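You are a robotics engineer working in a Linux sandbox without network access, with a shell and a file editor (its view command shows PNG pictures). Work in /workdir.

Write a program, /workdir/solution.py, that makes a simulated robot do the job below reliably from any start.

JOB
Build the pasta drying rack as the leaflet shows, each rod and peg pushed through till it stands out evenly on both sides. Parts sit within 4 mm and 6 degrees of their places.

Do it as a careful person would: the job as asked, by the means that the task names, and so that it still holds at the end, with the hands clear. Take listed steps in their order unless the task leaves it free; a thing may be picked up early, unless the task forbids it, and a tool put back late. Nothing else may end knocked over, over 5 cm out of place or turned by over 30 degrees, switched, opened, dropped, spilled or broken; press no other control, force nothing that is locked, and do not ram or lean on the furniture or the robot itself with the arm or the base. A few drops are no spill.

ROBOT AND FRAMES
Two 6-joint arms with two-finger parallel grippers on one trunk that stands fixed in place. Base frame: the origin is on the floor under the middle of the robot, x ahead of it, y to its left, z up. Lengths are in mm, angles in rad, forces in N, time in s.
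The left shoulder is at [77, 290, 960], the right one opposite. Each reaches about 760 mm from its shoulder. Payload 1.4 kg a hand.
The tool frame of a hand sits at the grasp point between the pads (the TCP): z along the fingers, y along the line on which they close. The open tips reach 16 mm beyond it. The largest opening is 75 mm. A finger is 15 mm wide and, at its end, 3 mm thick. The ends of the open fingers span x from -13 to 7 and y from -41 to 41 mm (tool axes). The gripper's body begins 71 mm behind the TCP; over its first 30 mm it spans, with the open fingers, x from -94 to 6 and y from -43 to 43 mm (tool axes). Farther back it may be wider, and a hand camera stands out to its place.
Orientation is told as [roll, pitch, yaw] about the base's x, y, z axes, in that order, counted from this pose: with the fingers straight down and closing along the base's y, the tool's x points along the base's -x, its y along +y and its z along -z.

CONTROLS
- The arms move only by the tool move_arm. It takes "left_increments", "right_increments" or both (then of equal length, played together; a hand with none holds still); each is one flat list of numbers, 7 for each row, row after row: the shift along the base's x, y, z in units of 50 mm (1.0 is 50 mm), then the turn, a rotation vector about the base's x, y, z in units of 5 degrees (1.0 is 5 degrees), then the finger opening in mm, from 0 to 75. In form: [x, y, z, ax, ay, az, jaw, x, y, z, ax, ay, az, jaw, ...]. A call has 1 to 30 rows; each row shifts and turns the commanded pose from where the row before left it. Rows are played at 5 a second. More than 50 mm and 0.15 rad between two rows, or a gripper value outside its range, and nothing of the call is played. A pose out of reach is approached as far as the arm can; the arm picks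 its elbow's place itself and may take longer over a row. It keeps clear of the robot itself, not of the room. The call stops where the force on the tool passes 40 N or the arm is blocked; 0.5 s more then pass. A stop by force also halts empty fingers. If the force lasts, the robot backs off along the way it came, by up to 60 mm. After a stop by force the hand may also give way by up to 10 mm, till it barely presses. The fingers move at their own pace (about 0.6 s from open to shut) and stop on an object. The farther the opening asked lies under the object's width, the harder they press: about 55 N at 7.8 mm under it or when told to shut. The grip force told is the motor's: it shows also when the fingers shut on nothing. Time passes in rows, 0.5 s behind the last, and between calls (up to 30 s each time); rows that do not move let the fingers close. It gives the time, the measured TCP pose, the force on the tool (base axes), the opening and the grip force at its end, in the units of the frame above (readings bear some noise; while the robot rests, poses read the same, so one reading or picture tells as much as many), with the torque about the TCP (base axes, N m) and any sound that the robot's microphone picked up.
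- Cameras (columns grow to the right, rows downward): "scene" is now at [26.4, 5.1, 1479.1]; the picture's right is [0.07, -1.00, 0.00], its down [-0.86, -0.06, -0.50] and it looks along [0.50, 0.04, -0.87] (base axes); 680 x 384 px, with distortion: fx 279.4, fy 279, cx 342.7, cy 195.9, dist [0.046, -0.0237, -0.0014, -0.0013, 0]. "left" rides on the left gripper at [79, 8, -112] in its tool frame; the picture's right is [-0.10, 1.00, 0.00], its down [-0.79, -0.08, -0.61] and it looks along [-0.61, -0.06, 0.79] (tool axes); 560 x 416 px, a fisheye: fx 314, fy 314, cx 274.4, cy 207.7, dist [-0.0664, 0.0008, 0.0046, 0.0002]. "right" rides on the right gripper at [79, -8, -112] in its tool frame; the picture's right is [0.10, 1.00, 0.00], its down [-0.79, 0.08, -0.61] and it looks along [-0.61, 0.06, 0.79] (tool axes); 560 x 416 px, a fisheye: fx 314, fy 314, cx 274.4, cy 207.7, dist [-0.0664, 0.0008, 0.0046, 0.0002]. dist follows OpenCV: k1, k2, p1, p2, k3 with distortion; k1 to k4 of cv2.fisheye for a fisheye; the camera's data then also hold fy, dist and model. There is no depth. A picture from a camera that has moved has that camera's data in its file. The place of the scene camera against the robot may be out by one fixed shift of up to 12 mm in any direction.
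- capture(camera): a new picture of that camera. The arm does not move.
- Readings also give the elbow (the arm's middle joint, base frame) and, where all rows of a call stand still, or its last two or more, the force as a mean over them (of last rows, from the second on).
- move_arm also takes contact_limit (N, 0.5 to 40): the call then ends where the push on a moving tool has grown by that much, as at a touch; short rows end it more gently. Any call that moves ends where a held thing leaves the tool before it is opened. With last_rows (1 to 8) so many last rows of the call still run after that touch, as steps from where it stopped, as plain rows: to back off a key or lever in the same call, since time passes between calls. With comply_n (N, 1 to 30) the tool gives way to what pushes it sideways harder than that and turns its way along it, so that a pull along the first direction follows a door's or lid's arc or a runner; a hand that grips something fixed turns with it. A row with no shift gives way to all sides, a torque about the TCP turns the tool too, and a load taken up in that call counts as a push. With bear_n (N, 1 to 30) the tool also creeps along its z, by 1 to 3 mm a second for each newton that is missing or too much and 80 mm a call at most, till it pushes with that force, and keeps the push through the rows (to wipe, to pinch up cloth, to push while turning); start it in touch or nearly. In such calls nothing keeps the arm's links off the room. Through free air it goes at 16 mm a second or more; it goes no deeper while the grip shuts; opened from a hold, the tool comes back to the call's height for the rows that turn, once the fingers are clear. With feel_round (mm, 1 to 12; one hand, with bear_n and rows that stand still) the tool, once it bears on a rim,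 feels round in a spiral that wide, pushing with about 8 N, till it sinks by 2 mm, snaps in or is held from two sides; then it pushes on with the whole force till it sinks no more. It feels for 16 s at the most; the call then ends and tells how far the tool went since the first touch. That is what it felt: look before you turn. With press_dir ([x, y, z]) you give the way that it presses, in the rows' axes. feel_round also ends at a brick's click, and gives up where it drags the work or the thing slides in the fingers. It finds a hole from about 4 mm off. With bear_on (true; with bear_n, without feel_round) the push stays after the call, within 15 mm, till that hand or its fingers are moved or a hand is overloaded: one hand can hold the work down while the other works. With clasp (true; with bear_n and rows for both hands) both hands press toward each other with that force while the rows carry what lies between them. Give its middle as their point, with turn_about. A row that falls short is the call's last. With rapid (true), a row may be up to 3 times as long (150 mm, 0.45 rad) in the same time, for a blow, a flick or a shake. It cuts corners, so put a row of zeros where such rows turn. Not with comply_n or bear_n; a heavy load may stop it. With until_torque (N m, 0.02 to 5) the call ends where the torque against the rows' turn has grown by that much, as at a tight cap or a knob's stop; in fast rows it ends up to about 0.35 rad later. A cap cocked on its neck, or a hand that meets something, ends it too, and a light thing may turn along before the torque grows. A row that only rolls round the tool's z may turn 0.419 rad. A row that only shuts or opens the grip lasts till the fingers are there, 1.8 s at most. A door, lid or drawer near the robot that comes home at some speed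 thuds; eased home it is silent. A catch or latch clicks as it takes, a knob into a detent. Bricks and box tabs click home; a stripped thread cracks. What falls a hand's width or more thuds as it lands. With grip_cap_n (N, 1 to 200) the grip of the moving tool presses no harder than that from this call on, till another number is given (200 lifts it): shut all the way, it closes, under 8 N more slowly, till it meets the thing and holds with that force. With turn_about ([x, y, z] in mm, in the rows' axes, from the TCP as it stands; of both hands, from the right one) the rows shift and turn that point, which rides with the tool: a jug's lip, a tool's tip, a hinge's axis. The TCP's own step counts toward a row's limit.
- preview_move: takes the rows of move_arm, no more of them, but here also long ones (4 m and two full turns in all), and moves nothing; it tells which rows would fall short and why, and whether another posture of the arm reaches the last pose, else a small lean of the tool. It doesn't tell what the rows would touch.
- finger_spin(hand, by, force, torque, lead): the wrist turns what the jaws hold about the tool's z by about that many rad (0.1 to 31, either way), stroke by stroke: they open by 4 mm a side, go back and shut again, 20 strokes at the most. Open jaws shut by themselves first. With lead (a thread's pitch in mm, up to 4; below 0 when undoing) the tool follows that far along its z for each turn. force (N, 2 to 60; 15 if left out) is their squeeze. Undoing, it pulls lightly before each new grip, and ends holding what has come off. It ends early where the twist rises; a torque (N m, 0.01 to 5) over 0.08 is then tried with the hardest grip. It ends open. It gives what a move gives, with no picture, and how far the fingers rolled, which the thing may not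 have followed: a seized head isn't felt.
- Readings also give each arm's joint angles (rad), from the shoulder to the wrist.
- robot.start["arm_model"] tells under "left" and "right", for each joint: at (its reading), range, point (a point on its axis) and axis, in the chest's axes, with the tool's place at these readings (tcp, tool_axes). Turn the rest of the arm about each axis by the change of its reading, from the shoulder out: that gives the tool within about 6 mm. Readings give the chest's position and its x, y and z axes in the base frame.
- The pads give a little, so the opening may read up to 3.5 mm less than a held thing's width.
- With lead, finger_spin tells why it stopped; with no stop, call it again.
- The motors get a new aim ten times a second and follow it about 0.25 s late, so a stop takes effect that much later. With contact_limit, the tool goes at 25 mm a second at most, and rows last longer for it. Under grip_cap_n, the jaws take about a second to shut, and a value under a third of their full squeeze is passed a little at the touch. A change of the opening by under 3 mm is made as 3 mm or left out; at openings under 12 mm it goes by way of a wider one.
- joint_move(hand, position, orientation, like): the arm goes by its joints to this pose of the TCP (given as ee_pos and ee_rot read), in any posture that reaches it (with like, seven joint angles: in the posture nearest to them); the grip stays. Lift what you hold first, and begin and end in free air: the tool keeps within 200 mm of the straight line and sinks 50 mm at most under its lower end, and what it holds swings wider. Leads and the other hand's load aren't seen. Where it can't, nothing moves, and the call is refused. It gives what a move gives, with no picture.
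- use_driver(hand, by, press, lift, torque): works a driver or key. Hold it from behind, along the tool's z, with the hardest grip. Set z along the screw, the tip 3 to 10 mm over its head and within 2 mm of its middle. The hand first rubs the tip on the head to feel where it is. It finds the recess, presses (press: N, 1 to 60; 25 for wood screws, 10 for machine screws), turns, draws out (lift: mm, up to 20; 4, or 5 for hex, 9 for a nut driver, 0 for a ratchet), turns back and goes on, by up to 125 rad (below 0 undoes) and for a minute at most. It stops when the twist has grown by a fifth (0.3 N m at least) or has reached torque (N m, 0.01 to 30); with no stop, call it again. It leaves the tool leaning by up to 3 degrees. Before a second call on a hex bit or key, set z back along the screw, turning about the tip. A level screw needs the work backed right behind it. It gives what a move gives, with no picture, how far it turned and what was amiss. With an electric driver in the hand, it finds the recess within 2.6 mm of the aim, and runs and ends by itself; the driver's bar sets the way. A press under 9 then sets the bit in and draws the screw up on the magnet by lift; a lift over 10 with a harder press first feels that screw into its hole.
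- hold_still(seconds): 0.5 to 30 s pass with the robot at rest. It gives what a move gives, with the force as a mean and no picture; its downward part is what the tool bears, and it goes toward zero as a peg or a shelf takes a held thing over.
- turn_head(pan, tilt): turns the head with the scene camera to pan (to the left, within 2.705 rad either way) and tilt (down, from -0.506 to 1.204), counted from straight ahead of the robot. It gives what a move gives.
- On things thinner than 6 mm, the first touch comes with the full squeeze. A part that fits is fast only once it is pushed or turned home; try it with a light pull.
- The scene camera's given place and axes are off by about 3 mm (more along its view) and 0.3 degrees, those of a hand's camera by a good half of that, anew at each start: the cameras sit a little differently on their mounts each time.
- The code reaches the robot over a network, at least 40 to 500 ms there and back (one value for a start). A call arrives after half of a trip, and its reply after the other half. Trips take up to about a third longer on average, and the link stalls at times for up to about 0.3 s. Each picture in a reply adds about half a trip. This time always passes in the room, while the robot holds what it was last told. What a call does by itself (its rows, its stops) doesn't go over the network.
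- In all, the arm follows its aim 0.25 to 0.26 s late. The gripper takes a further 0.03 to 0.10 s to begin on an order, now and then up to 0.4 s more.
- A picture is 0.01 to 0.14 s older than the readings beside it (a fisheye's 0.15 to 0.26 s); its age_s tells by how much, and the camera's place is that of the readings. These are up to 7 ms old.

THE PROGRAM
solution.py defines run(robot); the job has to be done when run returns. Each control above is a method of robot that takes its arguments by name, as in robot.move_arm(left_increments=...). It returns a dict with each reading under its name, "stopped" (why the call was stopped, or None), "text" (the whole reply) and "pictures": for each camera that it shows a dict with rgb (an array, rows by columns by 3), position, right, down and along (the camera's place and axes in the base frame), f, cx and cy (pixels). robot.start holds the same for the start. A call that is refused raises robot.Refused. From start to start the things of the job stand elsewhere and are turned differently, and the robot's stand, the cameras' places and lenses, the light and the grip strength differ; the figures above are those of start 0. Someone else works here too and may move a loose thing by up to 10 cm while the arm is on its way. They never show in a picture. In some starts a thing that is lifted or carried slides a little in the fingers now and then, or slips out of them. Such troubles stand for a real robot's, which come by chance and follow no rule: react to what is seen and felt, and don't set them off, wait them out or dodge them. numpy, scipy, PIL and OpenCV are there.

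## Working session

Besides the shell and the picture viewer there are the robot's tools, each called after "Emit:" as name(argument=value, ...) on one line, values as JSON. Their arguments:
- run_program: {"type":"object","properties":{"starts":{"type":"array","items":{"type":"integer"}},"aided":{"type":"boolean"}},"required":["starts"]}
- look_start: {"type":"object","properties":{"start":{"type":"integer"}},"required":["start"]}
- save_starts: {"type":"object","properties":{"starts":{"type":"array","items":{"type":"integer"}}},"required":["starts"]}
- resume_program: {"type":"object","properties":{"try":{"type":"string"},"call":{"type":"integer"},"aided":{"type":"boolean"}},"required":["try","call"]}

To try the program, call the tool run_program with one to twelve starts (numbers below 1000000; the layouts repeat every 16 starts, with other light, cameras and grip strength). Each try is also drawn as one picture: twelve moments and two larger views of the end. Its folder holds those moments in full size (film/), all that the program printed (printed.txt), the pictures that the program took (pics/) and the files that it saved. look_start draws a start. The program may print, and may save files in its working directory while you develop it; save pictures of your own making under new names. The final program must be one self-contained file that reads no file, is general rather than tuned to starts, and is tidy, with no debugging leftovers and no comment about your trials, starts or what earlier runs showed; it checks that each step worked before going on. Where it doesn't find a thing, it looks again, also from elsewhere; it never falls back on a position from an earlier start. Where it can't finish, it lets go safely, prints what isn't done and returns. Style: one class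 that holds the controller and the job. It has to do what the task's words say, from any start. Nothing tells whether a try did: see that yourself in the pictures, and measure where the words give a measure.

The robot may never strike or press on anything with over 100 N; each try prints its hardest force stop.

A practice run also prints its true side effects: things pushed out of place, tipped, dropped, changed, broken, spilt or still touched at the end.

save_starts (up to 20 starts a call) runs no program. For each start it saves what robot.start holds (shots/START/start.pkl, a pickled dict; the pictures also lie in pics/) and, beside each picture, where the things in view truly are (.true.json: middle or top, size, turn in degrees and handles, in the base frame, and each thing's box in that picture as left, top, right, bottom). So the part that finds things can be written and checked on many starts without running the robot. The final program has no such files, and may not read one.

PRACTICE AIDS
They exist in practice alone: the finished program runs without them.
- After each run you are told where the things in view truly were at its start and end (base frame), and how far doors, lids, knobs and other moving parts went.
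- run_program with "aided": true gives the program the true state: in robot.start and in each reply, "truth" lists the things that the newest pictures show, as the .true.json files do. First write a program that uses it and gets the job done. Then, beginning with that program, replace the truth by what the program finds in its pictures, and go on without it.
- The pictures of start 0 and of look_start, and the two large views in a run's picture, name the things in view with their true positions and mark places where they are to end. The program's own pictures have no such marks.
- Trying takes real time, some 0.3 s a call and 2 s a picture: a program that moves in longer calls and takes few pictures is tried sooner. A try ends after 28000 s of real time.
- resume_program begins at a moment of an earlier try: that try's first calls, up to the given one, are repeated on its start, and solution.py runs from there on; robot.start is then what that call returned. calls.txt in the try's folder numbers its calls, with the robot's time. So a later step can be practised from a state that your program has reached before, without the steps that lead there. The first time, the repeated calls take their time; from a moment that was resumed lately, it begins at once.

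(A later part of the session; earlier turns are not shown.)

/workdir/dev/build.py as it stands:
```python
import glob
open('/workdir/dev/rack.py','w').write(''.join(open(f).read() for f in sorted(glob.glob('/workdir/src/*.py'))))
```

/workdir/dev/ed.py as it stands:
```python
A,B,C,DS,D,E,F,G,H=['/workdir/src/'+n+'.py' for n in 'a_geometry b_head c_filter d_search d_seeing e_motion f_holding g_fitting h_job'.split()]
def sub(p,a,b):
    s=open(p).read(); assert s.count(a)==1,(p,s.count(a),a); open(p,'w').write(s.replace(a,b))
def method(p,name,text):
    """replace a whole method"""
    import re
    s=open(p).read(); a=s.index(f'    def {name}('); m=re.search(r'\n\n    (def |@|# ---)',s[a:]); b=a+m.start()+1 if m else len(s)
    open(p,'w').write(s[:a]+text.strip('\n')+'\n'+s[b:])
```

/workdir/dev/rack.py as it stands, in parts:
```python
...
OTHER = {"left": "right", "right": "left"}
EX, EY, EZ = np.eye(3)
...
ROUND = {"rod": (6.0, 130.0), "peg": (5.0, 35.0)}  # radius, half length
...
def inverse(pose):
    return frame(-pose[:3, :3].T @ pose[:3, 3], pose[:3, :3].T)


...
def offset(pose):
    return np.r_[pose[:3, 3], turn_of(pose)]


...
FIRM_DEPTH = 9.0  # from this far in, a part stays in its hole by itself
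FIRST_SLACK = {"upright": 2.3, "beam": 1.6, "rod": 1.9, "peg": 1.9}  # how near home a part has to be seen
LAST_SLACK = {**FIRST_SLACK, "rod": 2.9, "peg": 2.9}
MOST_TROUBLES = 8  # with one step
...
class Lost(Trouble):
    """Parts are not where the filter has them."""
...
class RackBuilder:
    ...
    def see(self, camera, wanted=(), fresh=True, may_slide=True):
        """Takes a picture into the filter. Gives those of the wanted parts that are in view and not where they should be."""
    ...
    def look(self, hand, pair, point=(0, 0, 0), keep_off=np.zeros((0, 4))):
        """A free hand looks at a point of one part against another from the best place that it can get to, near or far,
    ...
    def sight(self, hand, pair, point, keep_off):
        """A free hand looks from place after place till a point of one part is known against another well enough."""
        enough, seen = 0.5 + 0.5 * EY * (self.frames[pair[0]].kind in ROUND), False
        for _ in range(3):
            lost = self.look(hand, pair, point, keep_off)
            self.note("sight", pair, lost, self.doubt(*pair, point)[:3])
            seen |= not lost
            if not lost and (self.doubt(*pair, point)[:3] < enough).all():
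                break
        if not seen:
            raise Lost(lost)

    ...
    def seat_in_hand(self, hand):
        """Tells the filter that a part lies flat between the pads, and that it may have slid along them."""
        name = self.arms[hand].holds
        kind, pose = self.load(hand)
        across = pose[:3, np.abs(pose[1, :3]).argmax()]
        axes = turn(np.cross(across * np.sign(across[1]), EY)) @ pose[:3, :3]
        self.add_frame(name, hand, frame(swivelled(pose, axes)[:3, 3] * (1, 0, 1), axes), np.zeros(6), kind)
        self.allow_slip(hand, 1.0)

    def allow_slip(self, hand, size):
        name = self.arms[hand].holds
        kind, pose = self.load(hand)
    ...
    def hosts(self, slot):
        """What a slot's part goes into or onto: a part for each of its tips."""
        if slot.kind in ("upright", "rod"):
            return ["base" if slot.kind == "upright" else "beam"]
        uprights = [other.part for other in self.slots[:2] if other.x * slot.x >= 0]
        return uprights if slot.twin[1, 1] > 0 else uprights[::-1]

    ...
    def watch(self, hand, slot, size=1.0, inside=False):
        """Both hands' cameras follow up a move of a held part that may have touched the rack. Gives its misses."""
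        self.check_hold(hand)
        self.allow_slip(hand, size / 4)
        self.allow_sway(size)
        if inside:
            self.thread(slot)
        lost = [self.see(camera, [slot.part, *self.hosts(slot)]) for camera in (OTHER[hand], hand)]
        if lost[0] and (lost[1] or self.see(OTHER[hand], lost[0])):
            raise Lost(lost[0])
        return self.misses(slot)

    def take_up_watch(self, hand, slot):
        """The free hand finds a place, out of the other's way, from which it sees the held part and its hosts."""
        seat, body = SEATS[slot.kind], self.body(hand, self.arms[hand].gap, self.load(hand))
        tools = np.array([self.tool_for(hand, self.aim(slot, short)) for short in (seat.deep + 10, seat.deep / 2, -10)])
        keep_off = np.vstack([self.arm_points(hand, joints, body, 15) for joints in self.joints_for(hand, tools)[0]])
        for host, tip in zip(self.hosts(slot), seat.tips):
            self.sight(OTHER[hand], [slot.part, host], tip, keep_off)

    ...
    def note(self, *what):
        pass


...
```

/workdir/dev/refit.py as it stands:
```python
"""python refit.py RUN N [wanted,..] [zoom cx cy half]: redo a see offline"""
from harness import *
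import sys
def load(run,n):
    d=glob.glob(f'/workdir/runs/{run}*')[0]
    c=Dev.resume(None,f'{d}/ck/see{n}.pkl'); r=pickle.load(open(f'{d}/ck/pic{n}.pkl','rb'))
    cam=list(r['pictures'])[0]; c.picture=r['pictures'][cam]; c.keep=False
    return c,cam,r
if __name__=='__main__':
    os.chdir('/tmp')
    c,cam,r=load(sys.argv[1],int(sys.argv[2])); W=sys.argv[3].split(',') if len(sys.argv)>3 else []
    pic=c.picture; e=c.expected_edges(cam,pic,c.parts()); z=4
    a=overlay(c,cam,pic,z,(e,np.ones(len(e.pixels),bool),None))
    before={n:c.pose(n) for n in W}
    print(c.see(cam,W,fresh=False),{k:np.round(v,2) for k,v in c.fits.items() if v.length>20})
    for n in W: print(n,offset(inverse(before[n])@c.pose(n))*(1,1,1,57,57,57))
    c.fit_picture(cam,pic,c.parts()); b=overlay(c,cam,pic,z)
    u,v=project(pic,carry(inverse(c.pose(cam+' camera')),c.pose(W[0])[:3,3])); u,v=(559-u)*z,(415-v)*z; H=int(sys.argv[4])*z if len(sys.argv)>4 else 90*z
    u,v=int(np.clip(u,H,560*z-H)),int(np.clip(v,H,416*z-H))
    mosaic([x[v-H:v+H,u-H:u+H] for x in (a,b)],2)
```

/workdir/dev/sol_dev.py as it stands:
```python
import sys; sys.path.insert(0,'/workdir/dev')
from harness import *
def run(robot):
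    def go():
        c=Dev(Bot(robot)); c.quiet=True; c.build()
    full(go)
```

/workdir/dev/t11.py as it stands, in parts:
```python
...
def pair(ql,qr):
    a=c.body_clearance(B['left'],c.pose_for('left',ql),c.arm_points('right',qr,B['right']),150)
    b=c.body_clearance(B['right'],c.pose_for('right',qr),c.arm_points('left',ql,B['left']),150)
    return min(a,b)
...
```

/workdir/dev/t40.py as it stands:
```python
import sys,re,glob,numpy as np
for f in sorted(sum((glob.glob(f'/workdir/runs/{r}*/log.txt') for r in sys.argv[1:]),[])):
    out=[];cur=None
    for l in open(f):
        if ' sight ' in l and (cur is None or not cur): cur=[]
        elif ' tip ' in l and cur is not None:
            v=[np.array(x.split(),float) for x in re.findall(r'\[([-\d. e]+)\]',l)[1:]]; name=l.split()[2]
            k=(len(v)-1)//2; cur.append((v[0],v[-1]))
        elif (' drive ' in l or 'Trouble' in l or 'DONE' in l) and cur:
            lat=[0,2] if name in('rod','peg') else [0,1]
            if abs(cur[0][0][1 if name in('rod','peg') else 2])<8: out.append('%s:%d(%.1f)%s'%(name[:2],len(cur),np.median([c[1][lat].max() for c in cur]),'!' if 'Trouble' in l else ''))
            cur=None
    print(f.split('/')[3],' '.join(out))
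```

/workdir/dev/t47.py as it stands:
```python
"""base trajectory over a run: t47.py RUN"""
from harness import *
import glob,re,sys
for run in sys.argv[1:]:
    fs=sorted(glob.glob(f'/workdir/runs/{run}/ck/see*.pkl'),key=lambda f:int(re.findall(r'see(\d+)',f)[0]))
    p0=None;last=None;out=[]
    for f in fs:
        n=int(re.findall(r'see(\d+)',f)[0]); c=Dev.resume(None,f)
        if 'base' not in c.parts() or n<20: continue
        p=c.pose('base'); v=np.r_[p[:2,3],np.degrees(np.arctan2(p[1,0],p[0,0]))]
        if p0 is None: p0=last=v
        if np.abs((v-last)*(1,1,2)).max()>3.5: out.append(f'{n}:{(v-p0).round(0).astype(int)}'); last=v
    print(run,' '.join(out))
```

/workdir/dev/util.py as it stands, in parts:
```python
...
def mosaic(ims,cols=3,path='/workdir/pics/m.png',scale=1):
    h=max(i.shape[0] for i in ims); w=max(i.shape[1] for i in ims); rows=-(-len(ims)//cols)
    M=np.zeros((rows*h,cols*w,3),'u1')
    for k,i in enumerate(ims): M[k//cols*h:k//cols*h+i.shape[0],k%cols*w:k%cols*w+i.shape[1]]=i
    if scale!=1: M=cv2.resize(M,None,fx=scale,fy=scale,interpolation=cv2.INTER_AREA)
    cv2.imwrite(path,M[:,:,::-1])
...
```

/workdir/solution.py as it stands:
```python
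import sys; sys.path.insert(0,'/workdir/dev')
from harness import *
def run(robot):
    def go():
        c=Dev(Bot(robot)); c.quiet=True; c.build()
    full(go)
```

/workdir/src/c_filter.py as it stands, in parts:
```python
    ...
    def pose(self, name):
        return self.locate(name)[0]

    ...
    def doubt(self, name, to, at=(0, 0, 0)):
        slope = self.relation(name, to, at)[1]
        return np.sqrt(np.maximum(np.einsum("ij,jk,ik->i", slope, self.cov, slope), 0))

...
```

```bash
cd /workdir; cp dev/sol_dev.py solution.py; rm -rf runs/027_* runs/028_* runs/029_* runs/030_* runs/031_* runs/032_*
```

```text
(no output)
```

Emit:
run_program(starts=[61,62,63,59])

```text
start 61: the program ran to its end; ended at 1201 s after 641 calls; force stops 0; side effects: none; picture: runs/037_start61/film.png
truly, at the start (base frame, mm): rack base middle [582.0, -12.0, 751.0], turned 88.0 degrees; top beam middle [599.0, 158.0, 754.0], turned -76.0 degrees; upright middle [549.0, 269.0, 751.0], turned 1.0 degrees; locking peg middle [656.0, -194.0, 761.0], turned -89.0 degrees; upright middle [538.0, 353.0, 751.0], turned -3.0 degrees; locking peg middle [696.0, -193.0, 761.0], turned -89.0 degrees; drying rod middle [402.0, -238.0, 762.0], turned -98.0 degrees; drying rod middle [440.0, -243.0, 762.0], turned -98.0 degrees; drying rod middle [477.0, -248.0, 762.0], turned -98.0 degrees; drying rod middle [515.0, -254.0, 762.0], turned -98.0 degrees; drying rod middle [553.0, -259.0, 762.0], turned -98.0 degrees; rod rest middle [477.0, -248.0, 751.0], turned -98.0 degrees
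truly, at the end (base frame, mm): rack base middle [582.0, -12.0, 751.0], turned 88.0 degrees; top beam middle [582.0, -12.0, 946.0], turned -92.0 degrees; upright middle [470.0, -9.0, 864.0], turned -92.0 degrees; locking peg middle [694.0, -16.0, 966.0], turned -92.0 degrees; upright middle [694.0, -15.0, 864.0], turned -92.0 degrees; locking peg middle [471.0, -9.0, 966.0], turned -92.0 degrees; drying rod middle [658.0, -15.0, 945.0], turned -92.0 degrees; drying rod middle [620.0, -12.0, 945.0], turned -92.0 degrees; drying rod middle [582.0, -12.0, 945.0], turned -91.0 degrees; drying rod middle [543.0, -10.0, 946.0], turned -92.0 degrees; drying rod middle [506.0, -9.0, 945.0], turned -92.0 degrees; rod rest middle [477.0, -248.0, 751.0], turned -98.0 degrees
The rack is built.
real 939 s

start 62: the program ran to its end; ended at 1524 s after 682 calls; force stops 0; side effects: none; picture: runs/037_start62/film.png
truly, at the start (base frame, mm): rack base middle [428.0, 59.0, 751.0], turned 86.0 degrees; top beam middle [447.0, 182.0, 754.0], turned 89.0 degrees; upright middle [426.0, 304.0, 751.0], turned -23.0 degrees; locking peg middle [554.0, -97.0, 761.0], turned -71.0 degrees; upright middle [495.0, 460.0, 751.0], turned 0.0 degrees; locking peg middle [592.0, -84.0, 761.0], turned -71.0 degrees; drying rod middle [326.0, -218.0, 762.0], turned -91.0 degrees; drying rod middle [364.0, -219.0, 762.0], turned -91.0 degrees; drying rod middle [402.0, -219.0, 762.0], turned -91.0 degrees; drying rod middle [440.0, -219.0, 762.0], turned -91.0 degrees; drying rod middle [478.0, -220.0, 762.0], turned -91.0 degrees; rod rest middle [402.0, -219.0, 751.0], turned -91.0 degrees; peg rest middle [573.0, -91.0, 750.0], turned -71.0 degrees
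truly, at the end (base frame, mm): rack base middle [428.0, 59.0, 751.0], turned 86.0 degrees; top beam middle [429.0, 59.0, 946.0], turned 86.0 degrees; upright middle [540.0, 51.0, 864.0], turned -94.0 degrees; locking peg middle [540.0, 52.0, 966.0], turned -93.0 degrees; upright middle [317.0, 67.0, 864.0], turned -94.0 degrees; locking peg middle [317.0, 64.0, 966.0], turned -94.0 degrees; drying rod middle [505.0, 54.0, 945.0], turned -94.0 degrees; drying rod middle [467.0, 56.0, 945.0], turned -94.0 degrees; drying rod middle [429.0, 59.0, 945.0], turned -94.0 degrees; drying rod middle [392.0, 62.0, 945.0], turned -94.0 degrees; drying rod middle [354.0, 66.0, 945.0], turned -94.0 degrees; rod rest middle [401.0, -219.0, 751.0], turned -90.0 degrees
Trouble: the rod 0 cannot be seen in the expected place.
The rack is built.
real 1153 s

start 63: the program ran to its end; ended at 1494 s after 710 calls; force stops 0; side effects: none; picture: runs/037_start63/film.png
truly, at the start (base frame, mm): rack base middle [546.0, 90.0, 751.0], turned -94.0 degrees; top beam middle [504.0, 240.0, 754.0], turned -79.0 degrees; upright middle [500.0, 329.0, 751.0], turned -3.0 degrees; locking peg middle [633.0, -61.0, 761.0], turned -92.0 degrees; upright middle [510.0, 476.0, 751.0], turned -2.0 degrees; locking peg middle [673.0, -62.0, 761.0], turned -92.0 degrees; drying rod middle [382.0, -212.0, 762.0], turned -83.0 degrees; drying rod middle [420.0, -207.0, 762.0], turned -83.0 degrees; drying rod middle [457.0, -202.0, 762.0], turned -83.0 degrees; drying rod middle [495.0, -197.0, 762.0], turned -83.0 degrees; drying rod middle [533.0, -193.0, 762.0], turned -83.0 degrees; rod rest middle [457.0, -202.0, 751.0], turned -83.0 degrees
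truly, at the end (base frame, mm): rack base middle [547.0, 90.0, 751.0], turned -93.0 degrees; top beam middle [547.0, 90.0, 946.0], turned -93.0 degrees; upright middle [659.0, 84.0, 864.0], turned -93.0 degrees; locking peg middle [659.0, 85.0, 966.0], turned -94.0 degrees; upright middle [435.0, 97.0, 864.0], turned -93.0 degrees; locking peg middle [435.0, 96.0, 966.0], turned -93.0 degrees; drying rod middle [622.0, 87.0, 945.0], turned -94.0 degrees; drying rod middle [585.0, 90.0, 945.0], turned -93.0 degrees; drying rod middle [546.0, 91.0, 945.0], turned -93.0 degrees; drying rod middle [509.0, 92.0, 945.0], turned -93.0 degrees; drying rod middle [471.0, 95.0, 945.0], turned -93.0 degrees; rod rest middle [456.0, -202.0, 751.0], turned -83.0 degrees
Trouble: the rod 0 cannot be seen in the expected place.
Trouble: the rod 0 cannot be seen in the expected place.
The rack is built.
real 1112 s

start 59: the program ran to its end; ended at 1260 s after 631 calls; force stops 0; side effects: none; picture: runs/037_start59/film.png
truly, at the start (base frame, mm): rack base middle [518.0, 61.0, 751.0], turned -86.0 degrees; top beam middle [554.0, 258.0, 754.0], turned -91.0 degrees; upright middle [565.0, 324.0, 751.0], turned 1.0 degrees; locking peg middle [610.0, -112.0, 761.0], turned -89.0 degrees; upright middle [642.0, 428.0, 751.0], turned 24.0 degrees; locking peg middle [650.0, -112.0, 761.0], turned -89.0 degrees; drying rod middle [357.0, -168.0, 762.0], turned -94.0 degrees; drying rod middle [395.0, -171.0, 762.0], turned -94.0 degrees; drying rod middle [433.0, -173.0, 762.0], turned -94.0 degrees; drying rod middle [471.0, -176.0, 762.0], turned -94.0 degrees; drying rod middle [509.0, -179.0, 762.0], turned -94.0 degrees; rod rest middle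 [433.0, -173.0, 751.0], turned -94.0 degrees
truly, at the end (base frame, mm): rack base middle [518.0, 61.0, 751.0], turned -86.0 degrees; top beam middle [518.0, 61.0, 946.0], turned -86.0 degrees; upright middle [630.0, 68.0, 864.0], turned -86.0 degrees; locking peg middle [630.0, 69.0, 966.0], turned -88.0 degrees; upright middle [406.0, 54.0, 864.0], turned -87.0 degrees; locking peg middle [406.0, 56.0, 966.0], turned -87.0 degrees; drying rod middle [593.0, 66.0, 945.0], turned -86.0 degrees; drying rod middle [556.0, 65.0, 945.0], turned -86.0 degrees; drying rod middle [519.0, 61.0, 945.0], turned -86.0 degrees; drying rod middle [481.0, 57.0, 946.0], turned -86.0 degrees; drying rod middle [443.0, 56.0, 946.0], turned -86.0 degrees; rod rest middle [433.0, -173.0, 751.0], turned -94.0 degrees
The rack is built.
real 994 s
```

```bash
cd /workdir; ls runs/037_start62 | head -20; for s in 62 63; do echo == $s; grep -n -B14 -A14 "Trouble" runs/037_start$s/log.txt | cut -c1-190; done; grep -h "TEXT\|STOPPED" runs/037_*/log.txt | cut -c1-220 | head -30
```

```text
calls.txt
ck
film
film.png
log.txt
ov
pics
printed.txt
solution.py
== 62
338-[586] slide rod 0 23.833333333333336 [-38.66 -34.63] [-6.73  1.67] False
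339-[586] see left bae:0.49/105 bem:0.93/531 ro0:0.58/234 ro2:0.80/318 ro4:0.79/63 pe1:0.67/80
340-[586] sight ['rod 0', 'beam'] [] [1.87 2.81 1.45]
341-[588] slide rod 0 -30.333333333333332 [-126.57 -100.94] [-12.5  -12.12] False
342-[588] see left bem:0.93/1359 ro0:0.08/135 pe1:0.56/64
343-[588] sight ['rod 0', 'beam'] ['rod 0'] [1.87 2.8  1.45]
344-[590] slide rod 0 -6.499999999999998 [-75.22 -73.45] [-4.81 -4.72] False
345-[590] see left bem:0.90/1167 up0:0.67/157 up1:0.94/422 ro0:0.21/121 pe1:0.72/68
346-[590] sight ['rod 0', 'beam'] ['rod 0'] [1.86 2.8  1.44]
347-[592] see left bem:0.91/1172 up0:0.62/157 up1:0.94/422 pe1:0.65/68
348-[593] see right bem:0.75/109 ro0:0.47/144
349-[593] tip rod 0 [-3.13 -3.99 -5.99] [-0.49  0.59  0.28] [1.53 2.81 1.17]
350-[595] see left bem:0.90/1171 up0:0.61/157 up1:0.90/422 ro0:0.23/65 pe0:0.79/56 pe1:0.71/68
351-[596] see right bae:0.98/419 ro0:0.47/144
352:Trouble: the rod 0 cannot be seen in the expected place.
353-[596] tip rod 0 [-0.35  0.7  -0.66] [-0.34 -0.    0.09] [1.53 2.8  1.23]
354-[602] tip rod 0 [  0.99 -41.05 -76.8 ] [-19.26  -1.39  -0.03] [5.17 2.21 4.02]
355-[607] see left bae:0.99/454 up1:0.88/576 pe1:0.52/123
356-[607] sight ['rod 0', 'beam'] [] [0.68 0.52 0.44]
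357-[609] see left bae:0.99/573 up0:0.62/205 up1:0.94/499 ro0:0.78/419 pe1:0.54/124
358-[609] sight ['rod 0', 'beam'] [] [0.64 0.39 0.42]
359-[611] see left up0:0.63/67 ro2:0.65/216
360-[611] sight ['rod 0', 'beam'] [] [0.55 0.37 0.32]
361-[613] see left up0:0.76/70 ro2:0.63/212
362-[614] slide rod 0 -2.166666666666666 [27.77 35.47] [1.89 8.64] False
363-[614] tip rod 0 [-0.46 -4.94 -1.72] [-0.34  0.18 -0.25] [0.42 0.63 0.29]
364-[616] see left up0:0.57/70 ro2:0.62/211
365-[617] slide rod 0 -2.166666666666666 [27.89 34.38] [3.05 8.64] False
366-[617] tip rod 0 [-0.34  0.09 -0.1 ] [ 0.03 -0.13 -0.04] [0.37 0.64 0.24]
== 63
324-[577] tip rod 2 [ -0.03 148.95  -0.11] [ 0.11 -0.   -0.04] [0.45 0.41 0.2 ]
325-[577] DONE rod 2 t=1174 real=883
326-[577] tip rod 0 [  54.75 -136.3  -184.01] [ 0.02 -0.   10.26] [0.54 0.5  0.44]
327-[586] grasp rod 0 25 [-0.11 -0.73 -0.89]
328-[587] grasp rod 0 0 [-0.32 -0.83  0.31]
329-[588] closed rod 0 10.6
330-[594] see left bem:0.90/1111 up0:0.79/190 ro0:0.76/163 ro3:0.62/190 ro4:0.74/200 pe0:0.71/78
331-[594] sight ['rod 0', 'beam'] [] [1.14 1.59 0.34]
332-[596] see left bae:0.38/220 bem:0.91/810 up0:0.77/153 pe1:0.55/69
333-[596] sight ['rod 0', 'beam'] [] [1.03 0.99 0.3 ]
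334-[599] see left bem:0.90/962 up1:0.73/196 ro0:0.70/157 ro1:0.79/423 ro2:0.72/335 ro3:0.81/411 ro4:0.85/425 pe0:0.65/55 pe1:0.63/122
335-[599] sight ['rod 0', 'beam'] [] [0.57 0.31 0.22]
336-[601] see left bem:0.89/953 up1:0.73/197 ro0:0.49/217 ro1:0.78/424 ro2:0.70/331 ro3:0.82/411 ro4:0.81/426 pe0:0.72/55 pe1:0.53/123
337-[603] see left bem:0.88/959 up1:0.73/197 ro0:0.48/217 ro1:0.76/424 ro2:0.63/331 ro3:0.83/412 ro4:0.62/424 pe0:0.72/56 pe1:0.73/123
338:Trouble: the rod 0 cannot be seen in the expected place.
339-[603] tip rod 0 [-4.14 -3.73 -0.02] [-0.01  0.    0.38] [1.37 0.99 1.3 ]
340-[606] see left bae:0.99/485 up0:0.52/125 ro0:0.78/409
341-[607] tip rod 0 [ -2.21 -32.79  -1.72] [-0.02  0.    0.56] [2.79 0.57 4.07]
342-[611] see left bem:0.89/954 up0:0.79/109 ro1:0.77/119 ro2:0.67/133 ro3:0.62/102 ro4:0.64/103 pe0:0.79/71
343-[611] sight ['rod 0', 'beam'] [] [0.81 1.28 0.42]
344-[614] see left bem:0.84/836 up1:0.76/157 ro2:0.54/294 ro4:0.74/380 pe1:0.53/108
345-[614] sight ['rod 0', 'beam'] [] [0.54 0.36 0.33]
346-[616] see left bae:0.75/303 bem:0.87/914 ro0:0.68/218 ro1:0.79/464 ro2:0.52/341 ro3:0.78/408 ro4:0.74/430 pe1:0.73/119
347-[616] sight ['rod 0', 'beam'] [] [0.52 0.27 0.3 ]
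348-[618] see left bae:0.75/296 bem:0.86/899 ro0:0.61/272 ro1:0.78/465 ro2:0.57/341 ro3:0.80/408 ro4:0.68/430 pe1:0.52/119
349-[619] tip rod 0 [-3.34 -5.07 -1.4 ] [-0.09  0.31  0.35] [1.07 0.56 0.55]
350-[621] see left bem:0.89/870 up1:0.79/211 ro0:0.54/296 ro1:0.78/465 ro2:0.53/337 ro3:0.80/408 ro4:0.74/430 pe1:0.55/119
351-[623] see left bae:0.79/299 bem:0.88/870 ro0:0.56/296 ro1:0.82/465 ro2:0.52/337 ro3:0.80/408 ro4:0.73/430 pe1:0.53/119
352-[623] tip rod 0 [ 2.06  0.87 -0.63] [-0.04 -0.29 -0.2 ] [1.19 0.75 0.6 ]
--
359-[634] see left bae:0.77/296 bem:0.89/891 ro0:0.64/288 ro1:0.85/465 ro2:0.54/326 ro3:0.86/409 ro4:0.65/431 pe1:0.61/119
360-[635] tip rod 0 [-1.13 11.68 -0.11] [0.16 0.13 0.21] [1.42 1.12 0.71]
361-[638] see left bae:0.73/299 bem:0.88/897 ro0:0.66/290 ro1:0.81/466 ro2:0.52/325 ro3:0.85/409 ro4:0.60/431 pe1:0.69/119
362-[639] tip rod 0 [-0.19 45.58  0.24] [ 0.07  0.2  -0.01] [0.4  1.02 0.36]
363-[639] drive 103.73967877230254 0.0 104.42132427976739
364-[641] see left bae:0.74/298 bem:0.88/897 ro0:0.63/295 ro1:0.79/465 ro2:0.51/324 ro3:0.82/409 ro4:0.64/431 pe1:0.71/119
365-[642] tip rod 0 [ 0.18 80.62  0.33] [ 0.09 -0.04 -0.2 ] [0.47 0.69 0.48]
366-[642] drive 69.61421618651158 0.4771518552253951 69.38215824231642
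367-[644] see left bae:0.77/291 bem:0.87/898 ro0:0.57/295 ro1:0.78/466 ro2:0.49/325 ro3:0.82/409 ro4:0.68/432 pe1:0.57/119
368-[645] see right ro1:0.49/108
369-[645] tip rod 0 [ -0.27 116.6    0.33] [ 0.11 -0.31  0.16] [0.47 0.77 0.57]
370-[645] drive 34.69107912115821 0.31471129428878153 33.4032514270919
371-[647] see left bae:0.73/284 bem:0.90/894 ro0:0.39/223 ro1:0.76/466 ro2:0.51/325 ro3:0.82/409 ro4:0.64/432 pe1:0.66/119
372-[649] see left bae:0.72/287 bem:0.89/894 ro0:0.37/223 ro1:0.77/466 ro2:0.49/325 ro3:0.80/409 ro4:0.64/432 pe1:0.63/119
373:Trouble: the rod 0 cannot be seen in the expected place.
374-[649] tip rod 0 [ -0.41 150.26   0.22] [0.11 0.   0.11] [0.42 0.68 1.19]
375-[653] see left bae:0.84/635 bem:0.81/478 up1:0.96/482 ro0:0.62/373 ro4:0.77/290 pe1:0.41/92
376-[656] tip rod 0 [ -0.66 151.26  -0.47] [-0.1  -0.    0.26] [0.86 0.39 1.13]
377-[657] inspect rod 0 [] [ 0.55 30.43  2.45]
378-[658] see left bae:0.97/445 ro0:0.53/113
379-[658] inspect rod 0 ['rod 0'] [  0.53 112.55   6.03]
380-[660] see left bae:0.93/781 bem:0.82/588 up1:0.74/600 ro1:0.78/374 ro4:0.60/310 pe1:0.63/99
381-[660] inspect rod 0 [] [  0.88 390.76  16.37]
382-[660] tip rod 0 [ -0.54 151.25   0.04] [0.03 0.   0.2 ] [0.63 0.44 1.32]
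383-[660] DONE rod 0 t=1382 real=1042
384-[660] tip peg 0 [-0.43 46.67 -1.15] [-1.01  0.   -0.56] [0.09 0.1  0.19]
385-[661] inspect peg 0 [] [ 0.87 22.9   2.31]
386-[662] see left bae:0.94/781 bem:0.77/588 up0:0.77/166 up1:0.73/600 ro4:0.60/310 pe1:0.66/99
387-[662] inspect peg 0 [] [0. 0. 0.]
```

```bash
cd /workdir/dev; export OMP_NUM_THREADS=1 OPENBLAS_NUM_THREADS=1; cat measure.py | head -40; python t47.py 037_start61 037_start62 037_start63 037_start59; python t40.py 037_start61 037_start62 037_start63 037_start59; grep -n "peg 1\|peg 0" ../runs/037_start62/log.txt | tail -32 | cut -c1-160
```

```text
from lib import *
from scipy.optimize import least_squares
from scipy.ndimage import map_coordinates, gaussian_filter1d
E3=np.eye(3)
def box_edges(lo,hi,skip=None):
    out=[]; b=np.array([lo,hi],float)
    for a in range(3):
        u,v=(a+1)%3,(a+2)%3
        for i in (0,1):
            for j in (0,1):
                if skip in ((u,i),(v,j)): continue
                A=np.zeros(3); A[u]=b[i,u]; A[v]=b[j,v]; B=A.copy(); A[a]=lo[a]; B[a]=hi[a]
                out.append((A,B,E3[u]*(2*i-1),E3[v]*(2*j-1)))
    return out
def sq(cx,a,b,z,n):
    c=[np.array([cx+i*a/2,j*b/2,z]) for i,j in((-1,-1),(1,-1),(1,1),(-1,1))]
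    return [(c[i],c[(i+1)%4],n,n) for i in range(4)]
def circ(c,r,n):
    a=np.arange(17)*np.pi/8; r=r/np.cos(np.pi/16); P=np.array(c)+r*np.stack([np.cos(a),0*a,np.sin(a)],1)
    return [(P[i],P[i+1],n,n,1) for i in range(16)]
D=dict(bs=107,ba=23,bb=23,ms=107,ma=25,mb=25,hs=38,hd=14,hz=0,lo=-102,hi=72,tw=22,tt=20,uw=22,ut=20,pz=107,pd=12,grow=0)
def parts(D):
    g=D['grow']; Z=E3[2]; Y=E3[1]
    def bx(lo,hi,skip=None): return box_edges(np.array(lo)-g,np.array(hi)+g,skip)
    base=bx([-140,-75,-11],[140,75,11])+sq(D['bs'],D['ba'],D['bb'],11,Z)+sq(-D['bs'],D['ba'],D['bb'],11,Z)
    beam=bx([-135,-20,-14],[135,20,14])+sq(D['ms'],D['ma'],D['mb'],14,Z)+sq(-D['ms'],D['ma'],D['mb'],14,Z)
    for k in range(-2,3):
        for s in(1,-1): beam+=circ([k*D['hs'],20*s,D['hz']],D['hd']/2,Y*s)
    up=bx([-18,-11,D['lo']],[18,11,D['hi']])+bx([-D['uw']/2,-D['ut']/2,D['hi']],[D['uw']/2,D['ut']/2,122],(2,0))+[e for e in bx([-D['tw']/2,-D['tt']/2,-120],[D['tw']/2,D['tt']/2,D['lo']],(2,1)) if e[0][2]!=e[1][2]]
    for s in(1,-1): up+=circ([0,s*D['ut']/2,D['pz']],D['pd']/2,Y*s)
    return dict(base=(base,[([-140,-75,-11],[140,75,11])]),beam=(beam,[([-135,-20,-14],[135,20,14])]),up=(up,[([-18,-11,D['lo']],[18,11,D['hi']]),([-11,-10,-122],[11,10,122])]))
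M0=parts(D)
CNT={k:[1 if len(e)==5 else max(3,int(np.linalg.norm(e[1]-e[0])/5)) for e in v[0]] for k,v in M0.items()}
def samples(M,k):
    P=[];Tn=[];N1=[];N2=[]
    for e,n in zip(M[k][0],CNT[k]):
        f=(np.arange(n)+1)/(n+1); P.append(e[0]+f[:,None]*(e[1]-e[0])); Tn+= [(e[1]-e[0])/np.linalg.norm(e[1]-e[0])]*n; N1+=[e[2]]*n; N2+=[e[3]]*n
    return np.vstack(P),np.array(Tn),np.array(N1),np.array(N2)
def hit(o,P,lo,hi):
    d=P-o; d[np.abs(d)<1e-9]=1e-9; a=(np.array(lo)+.4-o)/d; b=(np.array(hi)-.4-o)/d
037_start61 
037_start62 63:[ 4 -2  0] 115:[ 8 -2 -1] 627:[ 9 -6 -2]
037_start63 
037_start59 
037_start59 up:4(1.0) up:6(0.3) be:4(0.8) pe:8(0.4) pe:8(0.5) ro:6(1.0) ro:7(0.5) ro:4(0.5) ro:7(0.4) ro:5(0.3)
037_start61 up:5(0.7) up:4(0.4) be:3(0.5) pe:8(0.5) pe:8(0.4) ro:5(1.1) ro:4(0.9) ro:4(0.8) ro:4(0.7) ro:4(1.8)
037_start62 up:7(0.4) up:8(0.3) be:4(0.5) pe:10(0.5) pe:8(0.4) ro:6(0.4) ro:5(0.5) ro:6(0.5) ro:6(0.4) ro:1(1.5)! ro:4(0.4)
037_start63 up:7(1.3) up:7(0.5) be:5(0.7) pe:8(0.5) pe:8(0.4) ro:4(0.5) ro:6(0.4) ro:4(0.5) ro:5(0.7) ro:9(1.2)
175:[331] tip peg 1 [ 0.24 12.58  1.03] [ 5.08 -0.    0.12] [0.27 0.46 0.39]
176:[332] inspect peg 1 [] [  1.   121.46  11.26]
177:[333] slide peg 1 4.666666666666666 [18.4  47.88] [-14.56   6.86] True
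178:[333] inspect peg 1 [] [  0.78 138.31   4.68]
179:[333] tip peg 1 [ 0.09 17.67  0.94] [ 5.41  0.01 -0.26] [0.27 0.63 0.29]
180:[341] slide peg 1 -5.250000000000001 [39.75 48.71] [-10.51   5.75] False
181:[341] grasp peg 1 25 [ 1.34 -1.39  0.24]
182:[342] grasp peg 1 0 [ 0.77 -0.57  0.75]
183:[343] closed peg 1 8.4
184:[343] tip peg 1 [ 0.64 17.98  1.  ] [ 5.5   0.02 -0.39] [1.17 2.26 3.28]
186:[346] sight ['peg 1', 'upright 1'] [] [0.29 2.02 0.45]
187:[349] sight ['peg 1', 'upright 1'] [] [0.42 2.04 0.42]
189:[351] sight ['peg 1', 'upright 1'] [] [0.41 2.03 0.39]
190:[351] tip peg 1 [-0.12 17.64  0.79] [ 5.56 -0.14 -0.03] [0.41 2.03 0.39]
191:[356] tip peg 1 [-0.05 28.84 -0.06] [ 0.68  0.37 -0.01] [0.49 2.02 0.47]
195:[360] tip peg 1 [-0.26 45.73  0.13] [0.74 0.11 0.16] [0.72 1.08 0.55]
197:[360] tip peg 1 [-0.26 45.73  0.13] [0.74 0.11 0.16] [0.72 1.08 0.55]
198:[362] tip peg 1 [-0.26 45.73  0.13] [ 0.74 -0.    0.16] [0.72 1.08 0.55]
200:[363] inspect peg 1 [] [  0.85 108.6   16.29]
201:[364] inspect peg 1 [] [ 0.82 52.47 -0.03]
202:[364] tip peg 1 [-0.27 44.15 -0.06] [ 0.62 -0.    0.22] [0.69 0.51 0.46]
203:[364] DONE peg 1 t=782 real=575
411:[662] tip peg 0 [-1.06 46.64 -0.14] [0.6  0.   0.53] [0.1  0.13 0.15]
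412:[663] inspect peg 0 [] [ 0.69 49.83  6.68]
414:[664] inspect peg 0 [] [ 0.76 96.2  11.39]
415:[664] tip peg 0 [-0.71 47.15 -0.66] [-0.65 -0.    0.38] [0.4  0.54 0.84]
416:[664] DONE peg 0 t=1484 real=1128
417:[664] tip peg 1 [-0.07 43.53 -0.94] [ 0.17 -0.    0.04] [0.07 0.07 0.05]
419:[665] inspect peg 1 [] [ 0.59 45.04  3.5 ]
421:[666] inspect peg 1 [] [ 0.68 89.59 14.36]
422:[666] tip peg 1 [-0.43 43.48 -0.24] [ 0.38 -0.    0.74] [0.41 0.32 0.79]
423:[666] DONE peg 1 t=1484 real=1131
```

```bash
cd /workdir/dev; export OMP_NUM_THREADS=1 OPENBLAS_NUM_THREADS=1; sed -n 328,338p ../runs/037_start62/log.txt | cut -c1-170; cat > t51.py <<'E'
"""mosaic of overlays of several runs: t51.py RUN:n ..."""
import sys,glob,cv2,os
from util import mosaic
ims=[]
for a in sys.argv[1:]:
    d,n=a.split(':'); f=sorted(glob.glob(f'/workdir/runs/{d}*/ov/{int(n):03d}_*')); ims.append(cv2.imread(f[0])[:,:,::-1])
mosaic(ims,3 if len(ims)>4 else 2)
E
python t51.py 037_start62:586 037_start62:590 037_start62:596 037_start63:601 037_start63:621 037_start63:647
```

```text
[564] inspect rod 2 [] [  0.75 348.02  10.89]
[565] inspect rod 2 [] [  0.96 327.5   24.37]
[565] tip rod 2 [  0.25 149.43  -0.05] [ 0.06 -0.    0.03] [0.3  0.35 0.4 ]
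[565] DONE rod 2 t=1220 real=939
[565] tip rod 0 [ 136.14 -125.54 -184.55] [ 0.14 -0.    3.23] [0.61 0.62 0.48]
[576] grasp rod 0 25 [-0.76  1.72 -1.2 ]
[577] grasp rod 0 0 [0.24 2.13 1.71]
[578] grasp rod 0 0 [ 0.38 -0.06 -0.77]
[579] closed rod 0 10.6
[583] see right ro0:0.50/160
[586] slide rod 0 23.833333333333336 [-38.66 -34.63] [-6.73  1.67] False
```

View /workdir/pics/m.png

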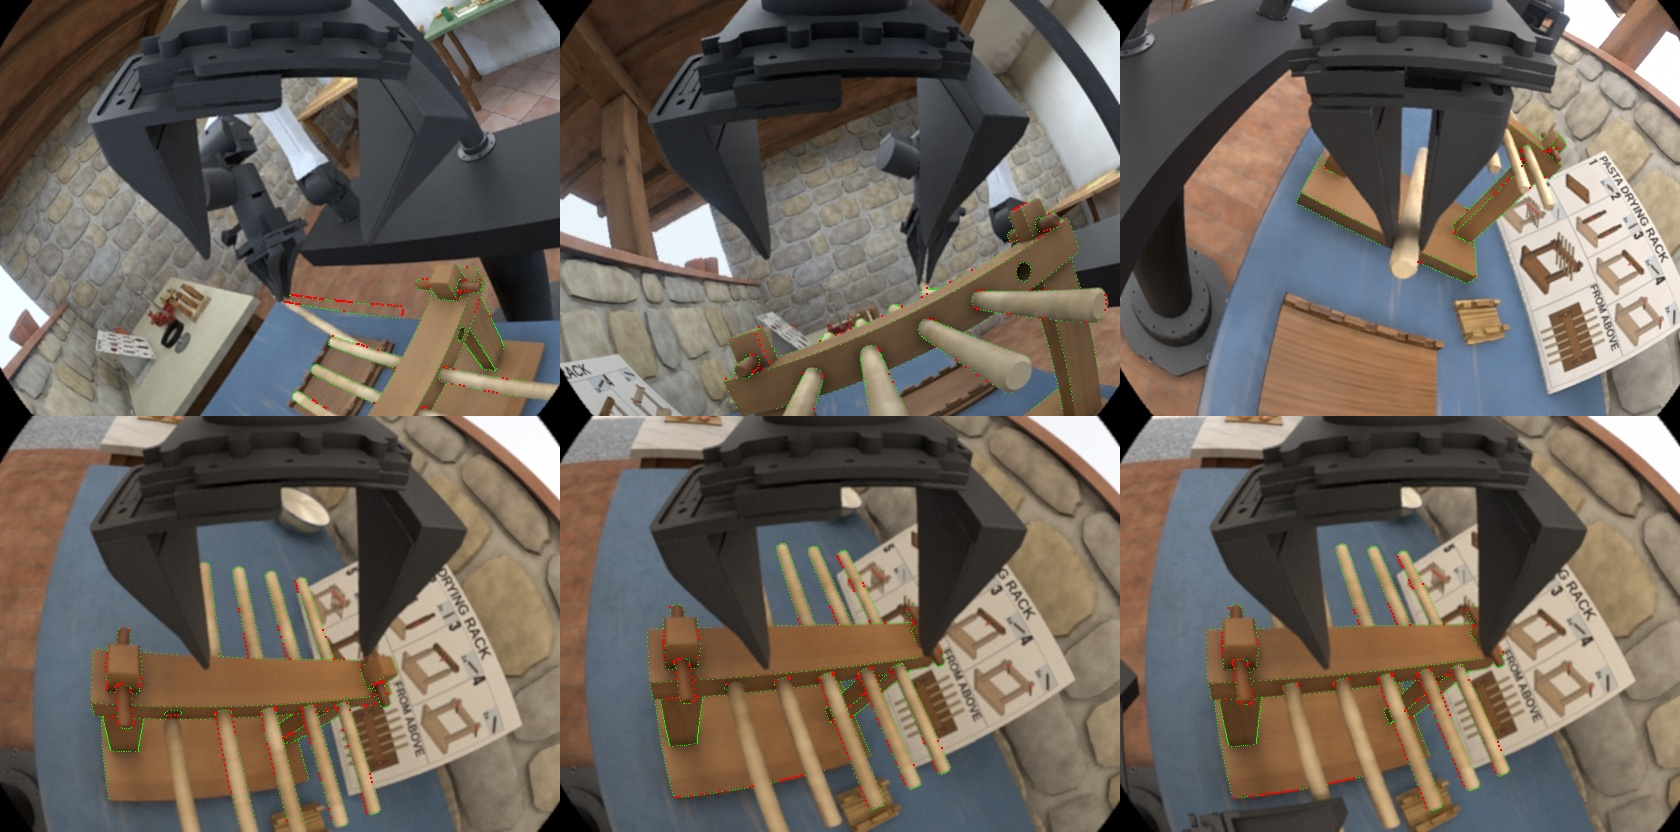

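```bash
cd /workdir/dev; export OMP_NUM_THREADS=1 OPENBLAS_NUM_THREADS=1; grep -H "Trouble" ../runs/*/log.txt | cut -c8-140; cat sol_res.py; cat > e3.py <<'E'
from ed import *
sub(D,'''        enough, seen = 0.5 + 0.5 * EY * (self.frames[pair[0]].kind in ROUND), False
        for _ in range(3):
            lost = self.look(hand, pair, point, keep_off)
            self.note("sight", pair, lost, self.doubt(*pair, point)[:3])
            seen |= not lost
            if not lost and (self.doubt(*pair, point)[:3] < enough).all():
                break
        if not seen:
            raise Lost(lost)''','''        enough, failures = 0.5 + 0.5 * EY * (self.frames[pair[0]].kind in ROUND), 0
        for _ in range(3):
            lost = self.look(hand, pair, point, keep_off)
            self.note("sight", pair, lost, self.doubt(*pair, point)[:3])
            failures += bool(lost)
            if not lost and (self.doubt(*pair, point)[:3] < enough).all():
                break
        if lost and failures > 1:
            raise Lost(lost)''')
sub(G,'''        self.allow_slip(hand, 1.0)
        self.see(hand, [slot.part])
''','''        self.allow_slip(hand, 1.0)
        if self.see(hand, [slot.part]):
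            self.allow_slip(hand, 5.0)
''')
sub(G,'''        lost = [self.see(camera, [slot.part, *self.hosts(slot)]) for camera in (OTHER[hand], hand)]
        if lost[0] and (lost[1] or self.see(OTHER[hand], lost[0])):
            raise Lost(lost[0])
''','''        lost = [self.see(camera, [slot.part, *self.hosts(slot)]) for camera in (OTHER[hand], hand)]
        if set(lost[0]) & set(lost[1]):
            raise Lost(lost[0])
        if lost[0] and self.see(OTHER[hand], lost[0]):
            self.take_up_watch(hand, slot)
''')
p=A if 'FIRST_SLACK =' in open(A).read() else B
sub(p,'"rod": 1.9, "peg": 1.9}','"rod": 1.8, "peg": 1.5}')
sub(p,'"rod": 2.9, "peg": 2.9}','"rod": 2.8, "peg": 2.8}')
E
python e3.py && python build.py; cat > t52.py <<'E'
from refit import *
os.chdir('/tmp'); ims=[]
for n,size in ((583,0),(583,5),(586,5),(586,5),(586,8),(588,5)):
    c,cam,r=load('037_start62',n); c.note=lambda *a:None; c.random=np.random.default_rng(len(ims))
    b=c.pose('rod 0'); c.allow_slip('right',size); lost=c.see(cam,['rod 0','beam'],fresh=False)
    print(n,size,lost,np.round(c.fits['rod 0'],2),offset(inverse(b)@c.pose('rod 0'))*(1,1,1,57,57,57))
E
python t52.py
```

```text
/033_start57/log.txt:Trouble: the rod 2 does not go into its hole.
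/033_start57/log.txt:Trouble: the rod 2 does not go into its hole.
/035_start51/log.txt:Trouble: the rod 4 slipped out of the fingers.
/035_start55/log.txt:Trouble: the rod 0 cannot be seen in the expected place.
/035_start55/log.txt:Trouble: the rod 0 cannot be seen in the expected place.
/035_start55/log.txt:Trouble: the rod 0 cannot be seen in the expected place.
/035_start55/log.txt:Trouble: the rod 0 cannot be seen in the expected place.
/035_start55/log.txt:Trouble: the rod 0 cannot be taken in the expected place.
/035_start55/log.txt:Trouble: the rod 1 cannot be seen in the expected place.
/035_start55/log.txt:Trouble: the rod 2 cannot be seen in the expected place.
/035_start55/log.txt:Trouble: the rod 3 cannot be seen in the expected place.
/035_start55/log.txt:Trouble: the rod 3 cannot be seen in the expected place.
/035_start55/log.txt:Trouble: the rod 3 cannot be seen in the expected place.
/035_start55/log.txt:Trouble: the rod 3 cannot be seen in the expected place.
/035_start55/log.txt:Trouble: cannot see how far the rod 3 has gone in.
/035_start55/log.txt:Trouble: cannot see how far the rod 3 has gone in.
/035_start55/log.txt:Trouble: cannot see how far the rod 3 has gone in.
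/035_start55/log.txt:Trouble: cannot see how far the rod 3 has gone in.
/035_start55/log.txt:Trouble: cannot see how far the rod 3 has gone in.
/035_start56/log.txt:Trouble: no free way for the right hand.
/036_start55/log.txt:Trouble: the rod 4 cannot be seen in the expected place.
/036_start55/log.txt:Trouble: the rod 4 cannot be seen in the expected place.
/036_start58/log.txt:Trouble: cannot see how far the peg 1 has gone in.
/036_start58/log.txt:Trouble: the peg 1 cannot be seen in the expected place.
/036_start58/log.txt:Trouble: no free way for the right hand.
/036_start59/log.txt:Trouble: no free way for the right hand.
/036_start59/log.txt:Trouble: the upright 1 cannot be seen in the expected place.
/036_start59/log.txt:Trouble: the upright 1 cannot be seen in the expected place.
/036_start59/log.txt:Trouble: the peg 0 cannot be seen in the expected place.
/036_start59/log.txt:Trouble: the peg 0 cannot be taken in the expected place.
/036_start59/log.txt:Trouble: the peg 0 cannot be felt in the expected place.
/036_start59/log.txt:Trouble: the peg 1 cannot be taken in the expected place.
/036_start59/log.txt:Trouble: the peg 0 cannot be seen in the expected place.
/036_start59/log.txt:Trouble: the peg 1 cannot be taken in the expected place.
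/036_start59/log.txt:Trouble: the peg 1 cannot be taken in the expected place.
/036_start59/log.txt:Trouble: the peg 1 cannot be taken in the expected place.
/036_start59/log.txt:Trouble: the peg 1 cannot be taken in the expected place.
/036_start59/log.txt:Trouble: the peg 1 cannot be taken in the expected place.
/036_start59/log.txt:Trouble: the peg 1 cannot be taken in the expected place.
/036_start59/log.txt:Trouble: the peg 1 cannot be taken in the expected place.
/036_start59/log.txt:Trouble: the peg 1 cannot be taken in the expected place.
/036_start59/log.txt:Trouble: the peg 1 cannot be taken in the expected place.
/036_start59/log.txt:Trouble: the peg 1 cannot be taken in the expected place.
/036_start60/log.txt:Trouble: the upright 1 cannot be seen in the expected place.
/037_start62/log.txt:Trouble: the rod 0 cannot be seen in the expected place.
/037_start63/log.txt:Trouble: the rod 0 cannot be seen in the expected place.
/037_start63/log.txt:Trouble: the rod 0 cannot be seen in the expected place.
import sys; sys.path.insert(0,'/workdir/dev')
from harness import *
CK='/workdir/runs/033_start57/ck/done4.pkl'; UPTO=7
def run(robot):
    def go():
        c=Dev.resume(robot,CK); c.quiet=True; c.slots=c.slots[:UPTO]; c.work_off(FIRST_SLACK)
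    full(go)
583 0 ['rod 0'] [  0.5  159.92  15.07] [-0.18 -0.42  0.62  0.04  0.05  0.  ]
583 5 [] [  0.73 138.79   0.19] [  2.17  -1.64 -25.79 -11.27   0.06  -1.07]
586 5 [] [  0.96 185.62   0.  ] [  0.69  -0.26 -36.51 -15.17   0.02  -0.37]
586 5 [] [  0.96 185.62   0.  ] [  0.69  -0.26 -36.51 -15.17   0.02  -0.37]
586 8 [] [  0.97 183.95   0.  ] [  0.07  -0.26 -37.51 -15.46   0.01  -0.18]
588 5 ['rod 0'] [  0.31 110.62   0.  ] [ 0.05  0.07 -0.06  0.01 -0.   -0.  ]
```

```bash
cd /workdir; grep -n -B6 -A12 "Trouble" runs/036_start60/log.txt | cut -c1-170; grep -n "DONE" runs/037_start61/log.txt | head -10; grep -n "DONE" runs/037_start59/log.txt | head -10
```

```text
21-[55] inspect upright 0 [] [  0.81 856.24   0.  ]
22-[56] inspect upright 0 [] [  0.91 581.94   0.  ]
23-[56] tip upright 0 [  0.3   -0.15 -19.38] [ 0.03 -0.01  0.47] [0.25 0.25 0.23]
24-[56] DONE upright 0 t=123 real=72
25-[56] tip upright 1 [-123.67 -289.59  -11.08] [ 54.59 -88.23 -88.14] [0.26 0.4  0.26]
26-[61] see left bae:1.00/474 bem:1.00/826 up0:0.92/537 up1:0.00/537
27:Trouble: the upright 1 cannot be seen in the expected place.
28-[63] spots upright 0 [np.float64(0.9)]
29-[65] hints []
30-[66] tip upright 1 [-157.22 -340.04  -11.52] [ 56.31 -86.3  -86.33] [0.5  1.68 1.03]
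31-[71] grasp upright 1 25 [0.74 0.36 0.78]
32-[72] grasp upright 1 0 [ 1.76 -0.78  0.32]
33-[73] closed upright 1 35.4
34-[81] grasp upright 1 25 [ 1.41  0.97 -0.55]
35-[82] grasp upright 1 0 [-0.72  0.33  0.65]
36-[83] closed upright 1 35.4
37-[93] sight ['upright 1', 'base'] [] [0.22 0.38 0.3 ]
38-[96] tip upright 1 [-2.55  1.51  3.68] [0.46 0.14 0.64] [0.17 0.28 0.24]
39-[99] tip upright 1 [-0.6  -0.11 -1.36] [0.07 0.54 0.02] [0.17 0.31 0.25]
47:[109] DONE upright 1 t=200 real=143
85:[188] DONE upright 0 t=326 real=240
111:[245] DONE beam t=455 real=337
148:[309] DONE peg 0 t=580 real=433
183:[375] DONE peg 1 t=714 real=529
218:[429] DONE rod 1 t=816 real=605
243:[473] DONE rod 3 t=892 real=667
274:[521] DONE rod 2 t=973 real=741
304:[569] DONE rod 4 t=1058 real=822
344:[620] DONE rod 0 t=1166 real=907
30:[72] DONE upright 0 t=159 real=108
52:[126] DONE upright 1 t=280 real=191
77:[172] DONE beam t=372 real=261
142:[275] DONE peg 0 t=561 real=414
185:[342] DONE peg 1 t=700 real=510
212:[394] DONE rod 2 t=785 real=583
253:[458] DONE rod 4 t=914 real=692
291:[503] DONE rod 1 t=1014 real=783
333:[555] DONE rod 3 t=1106 real=870
364:[603] DONE rod 0 t=1198 real=946
```

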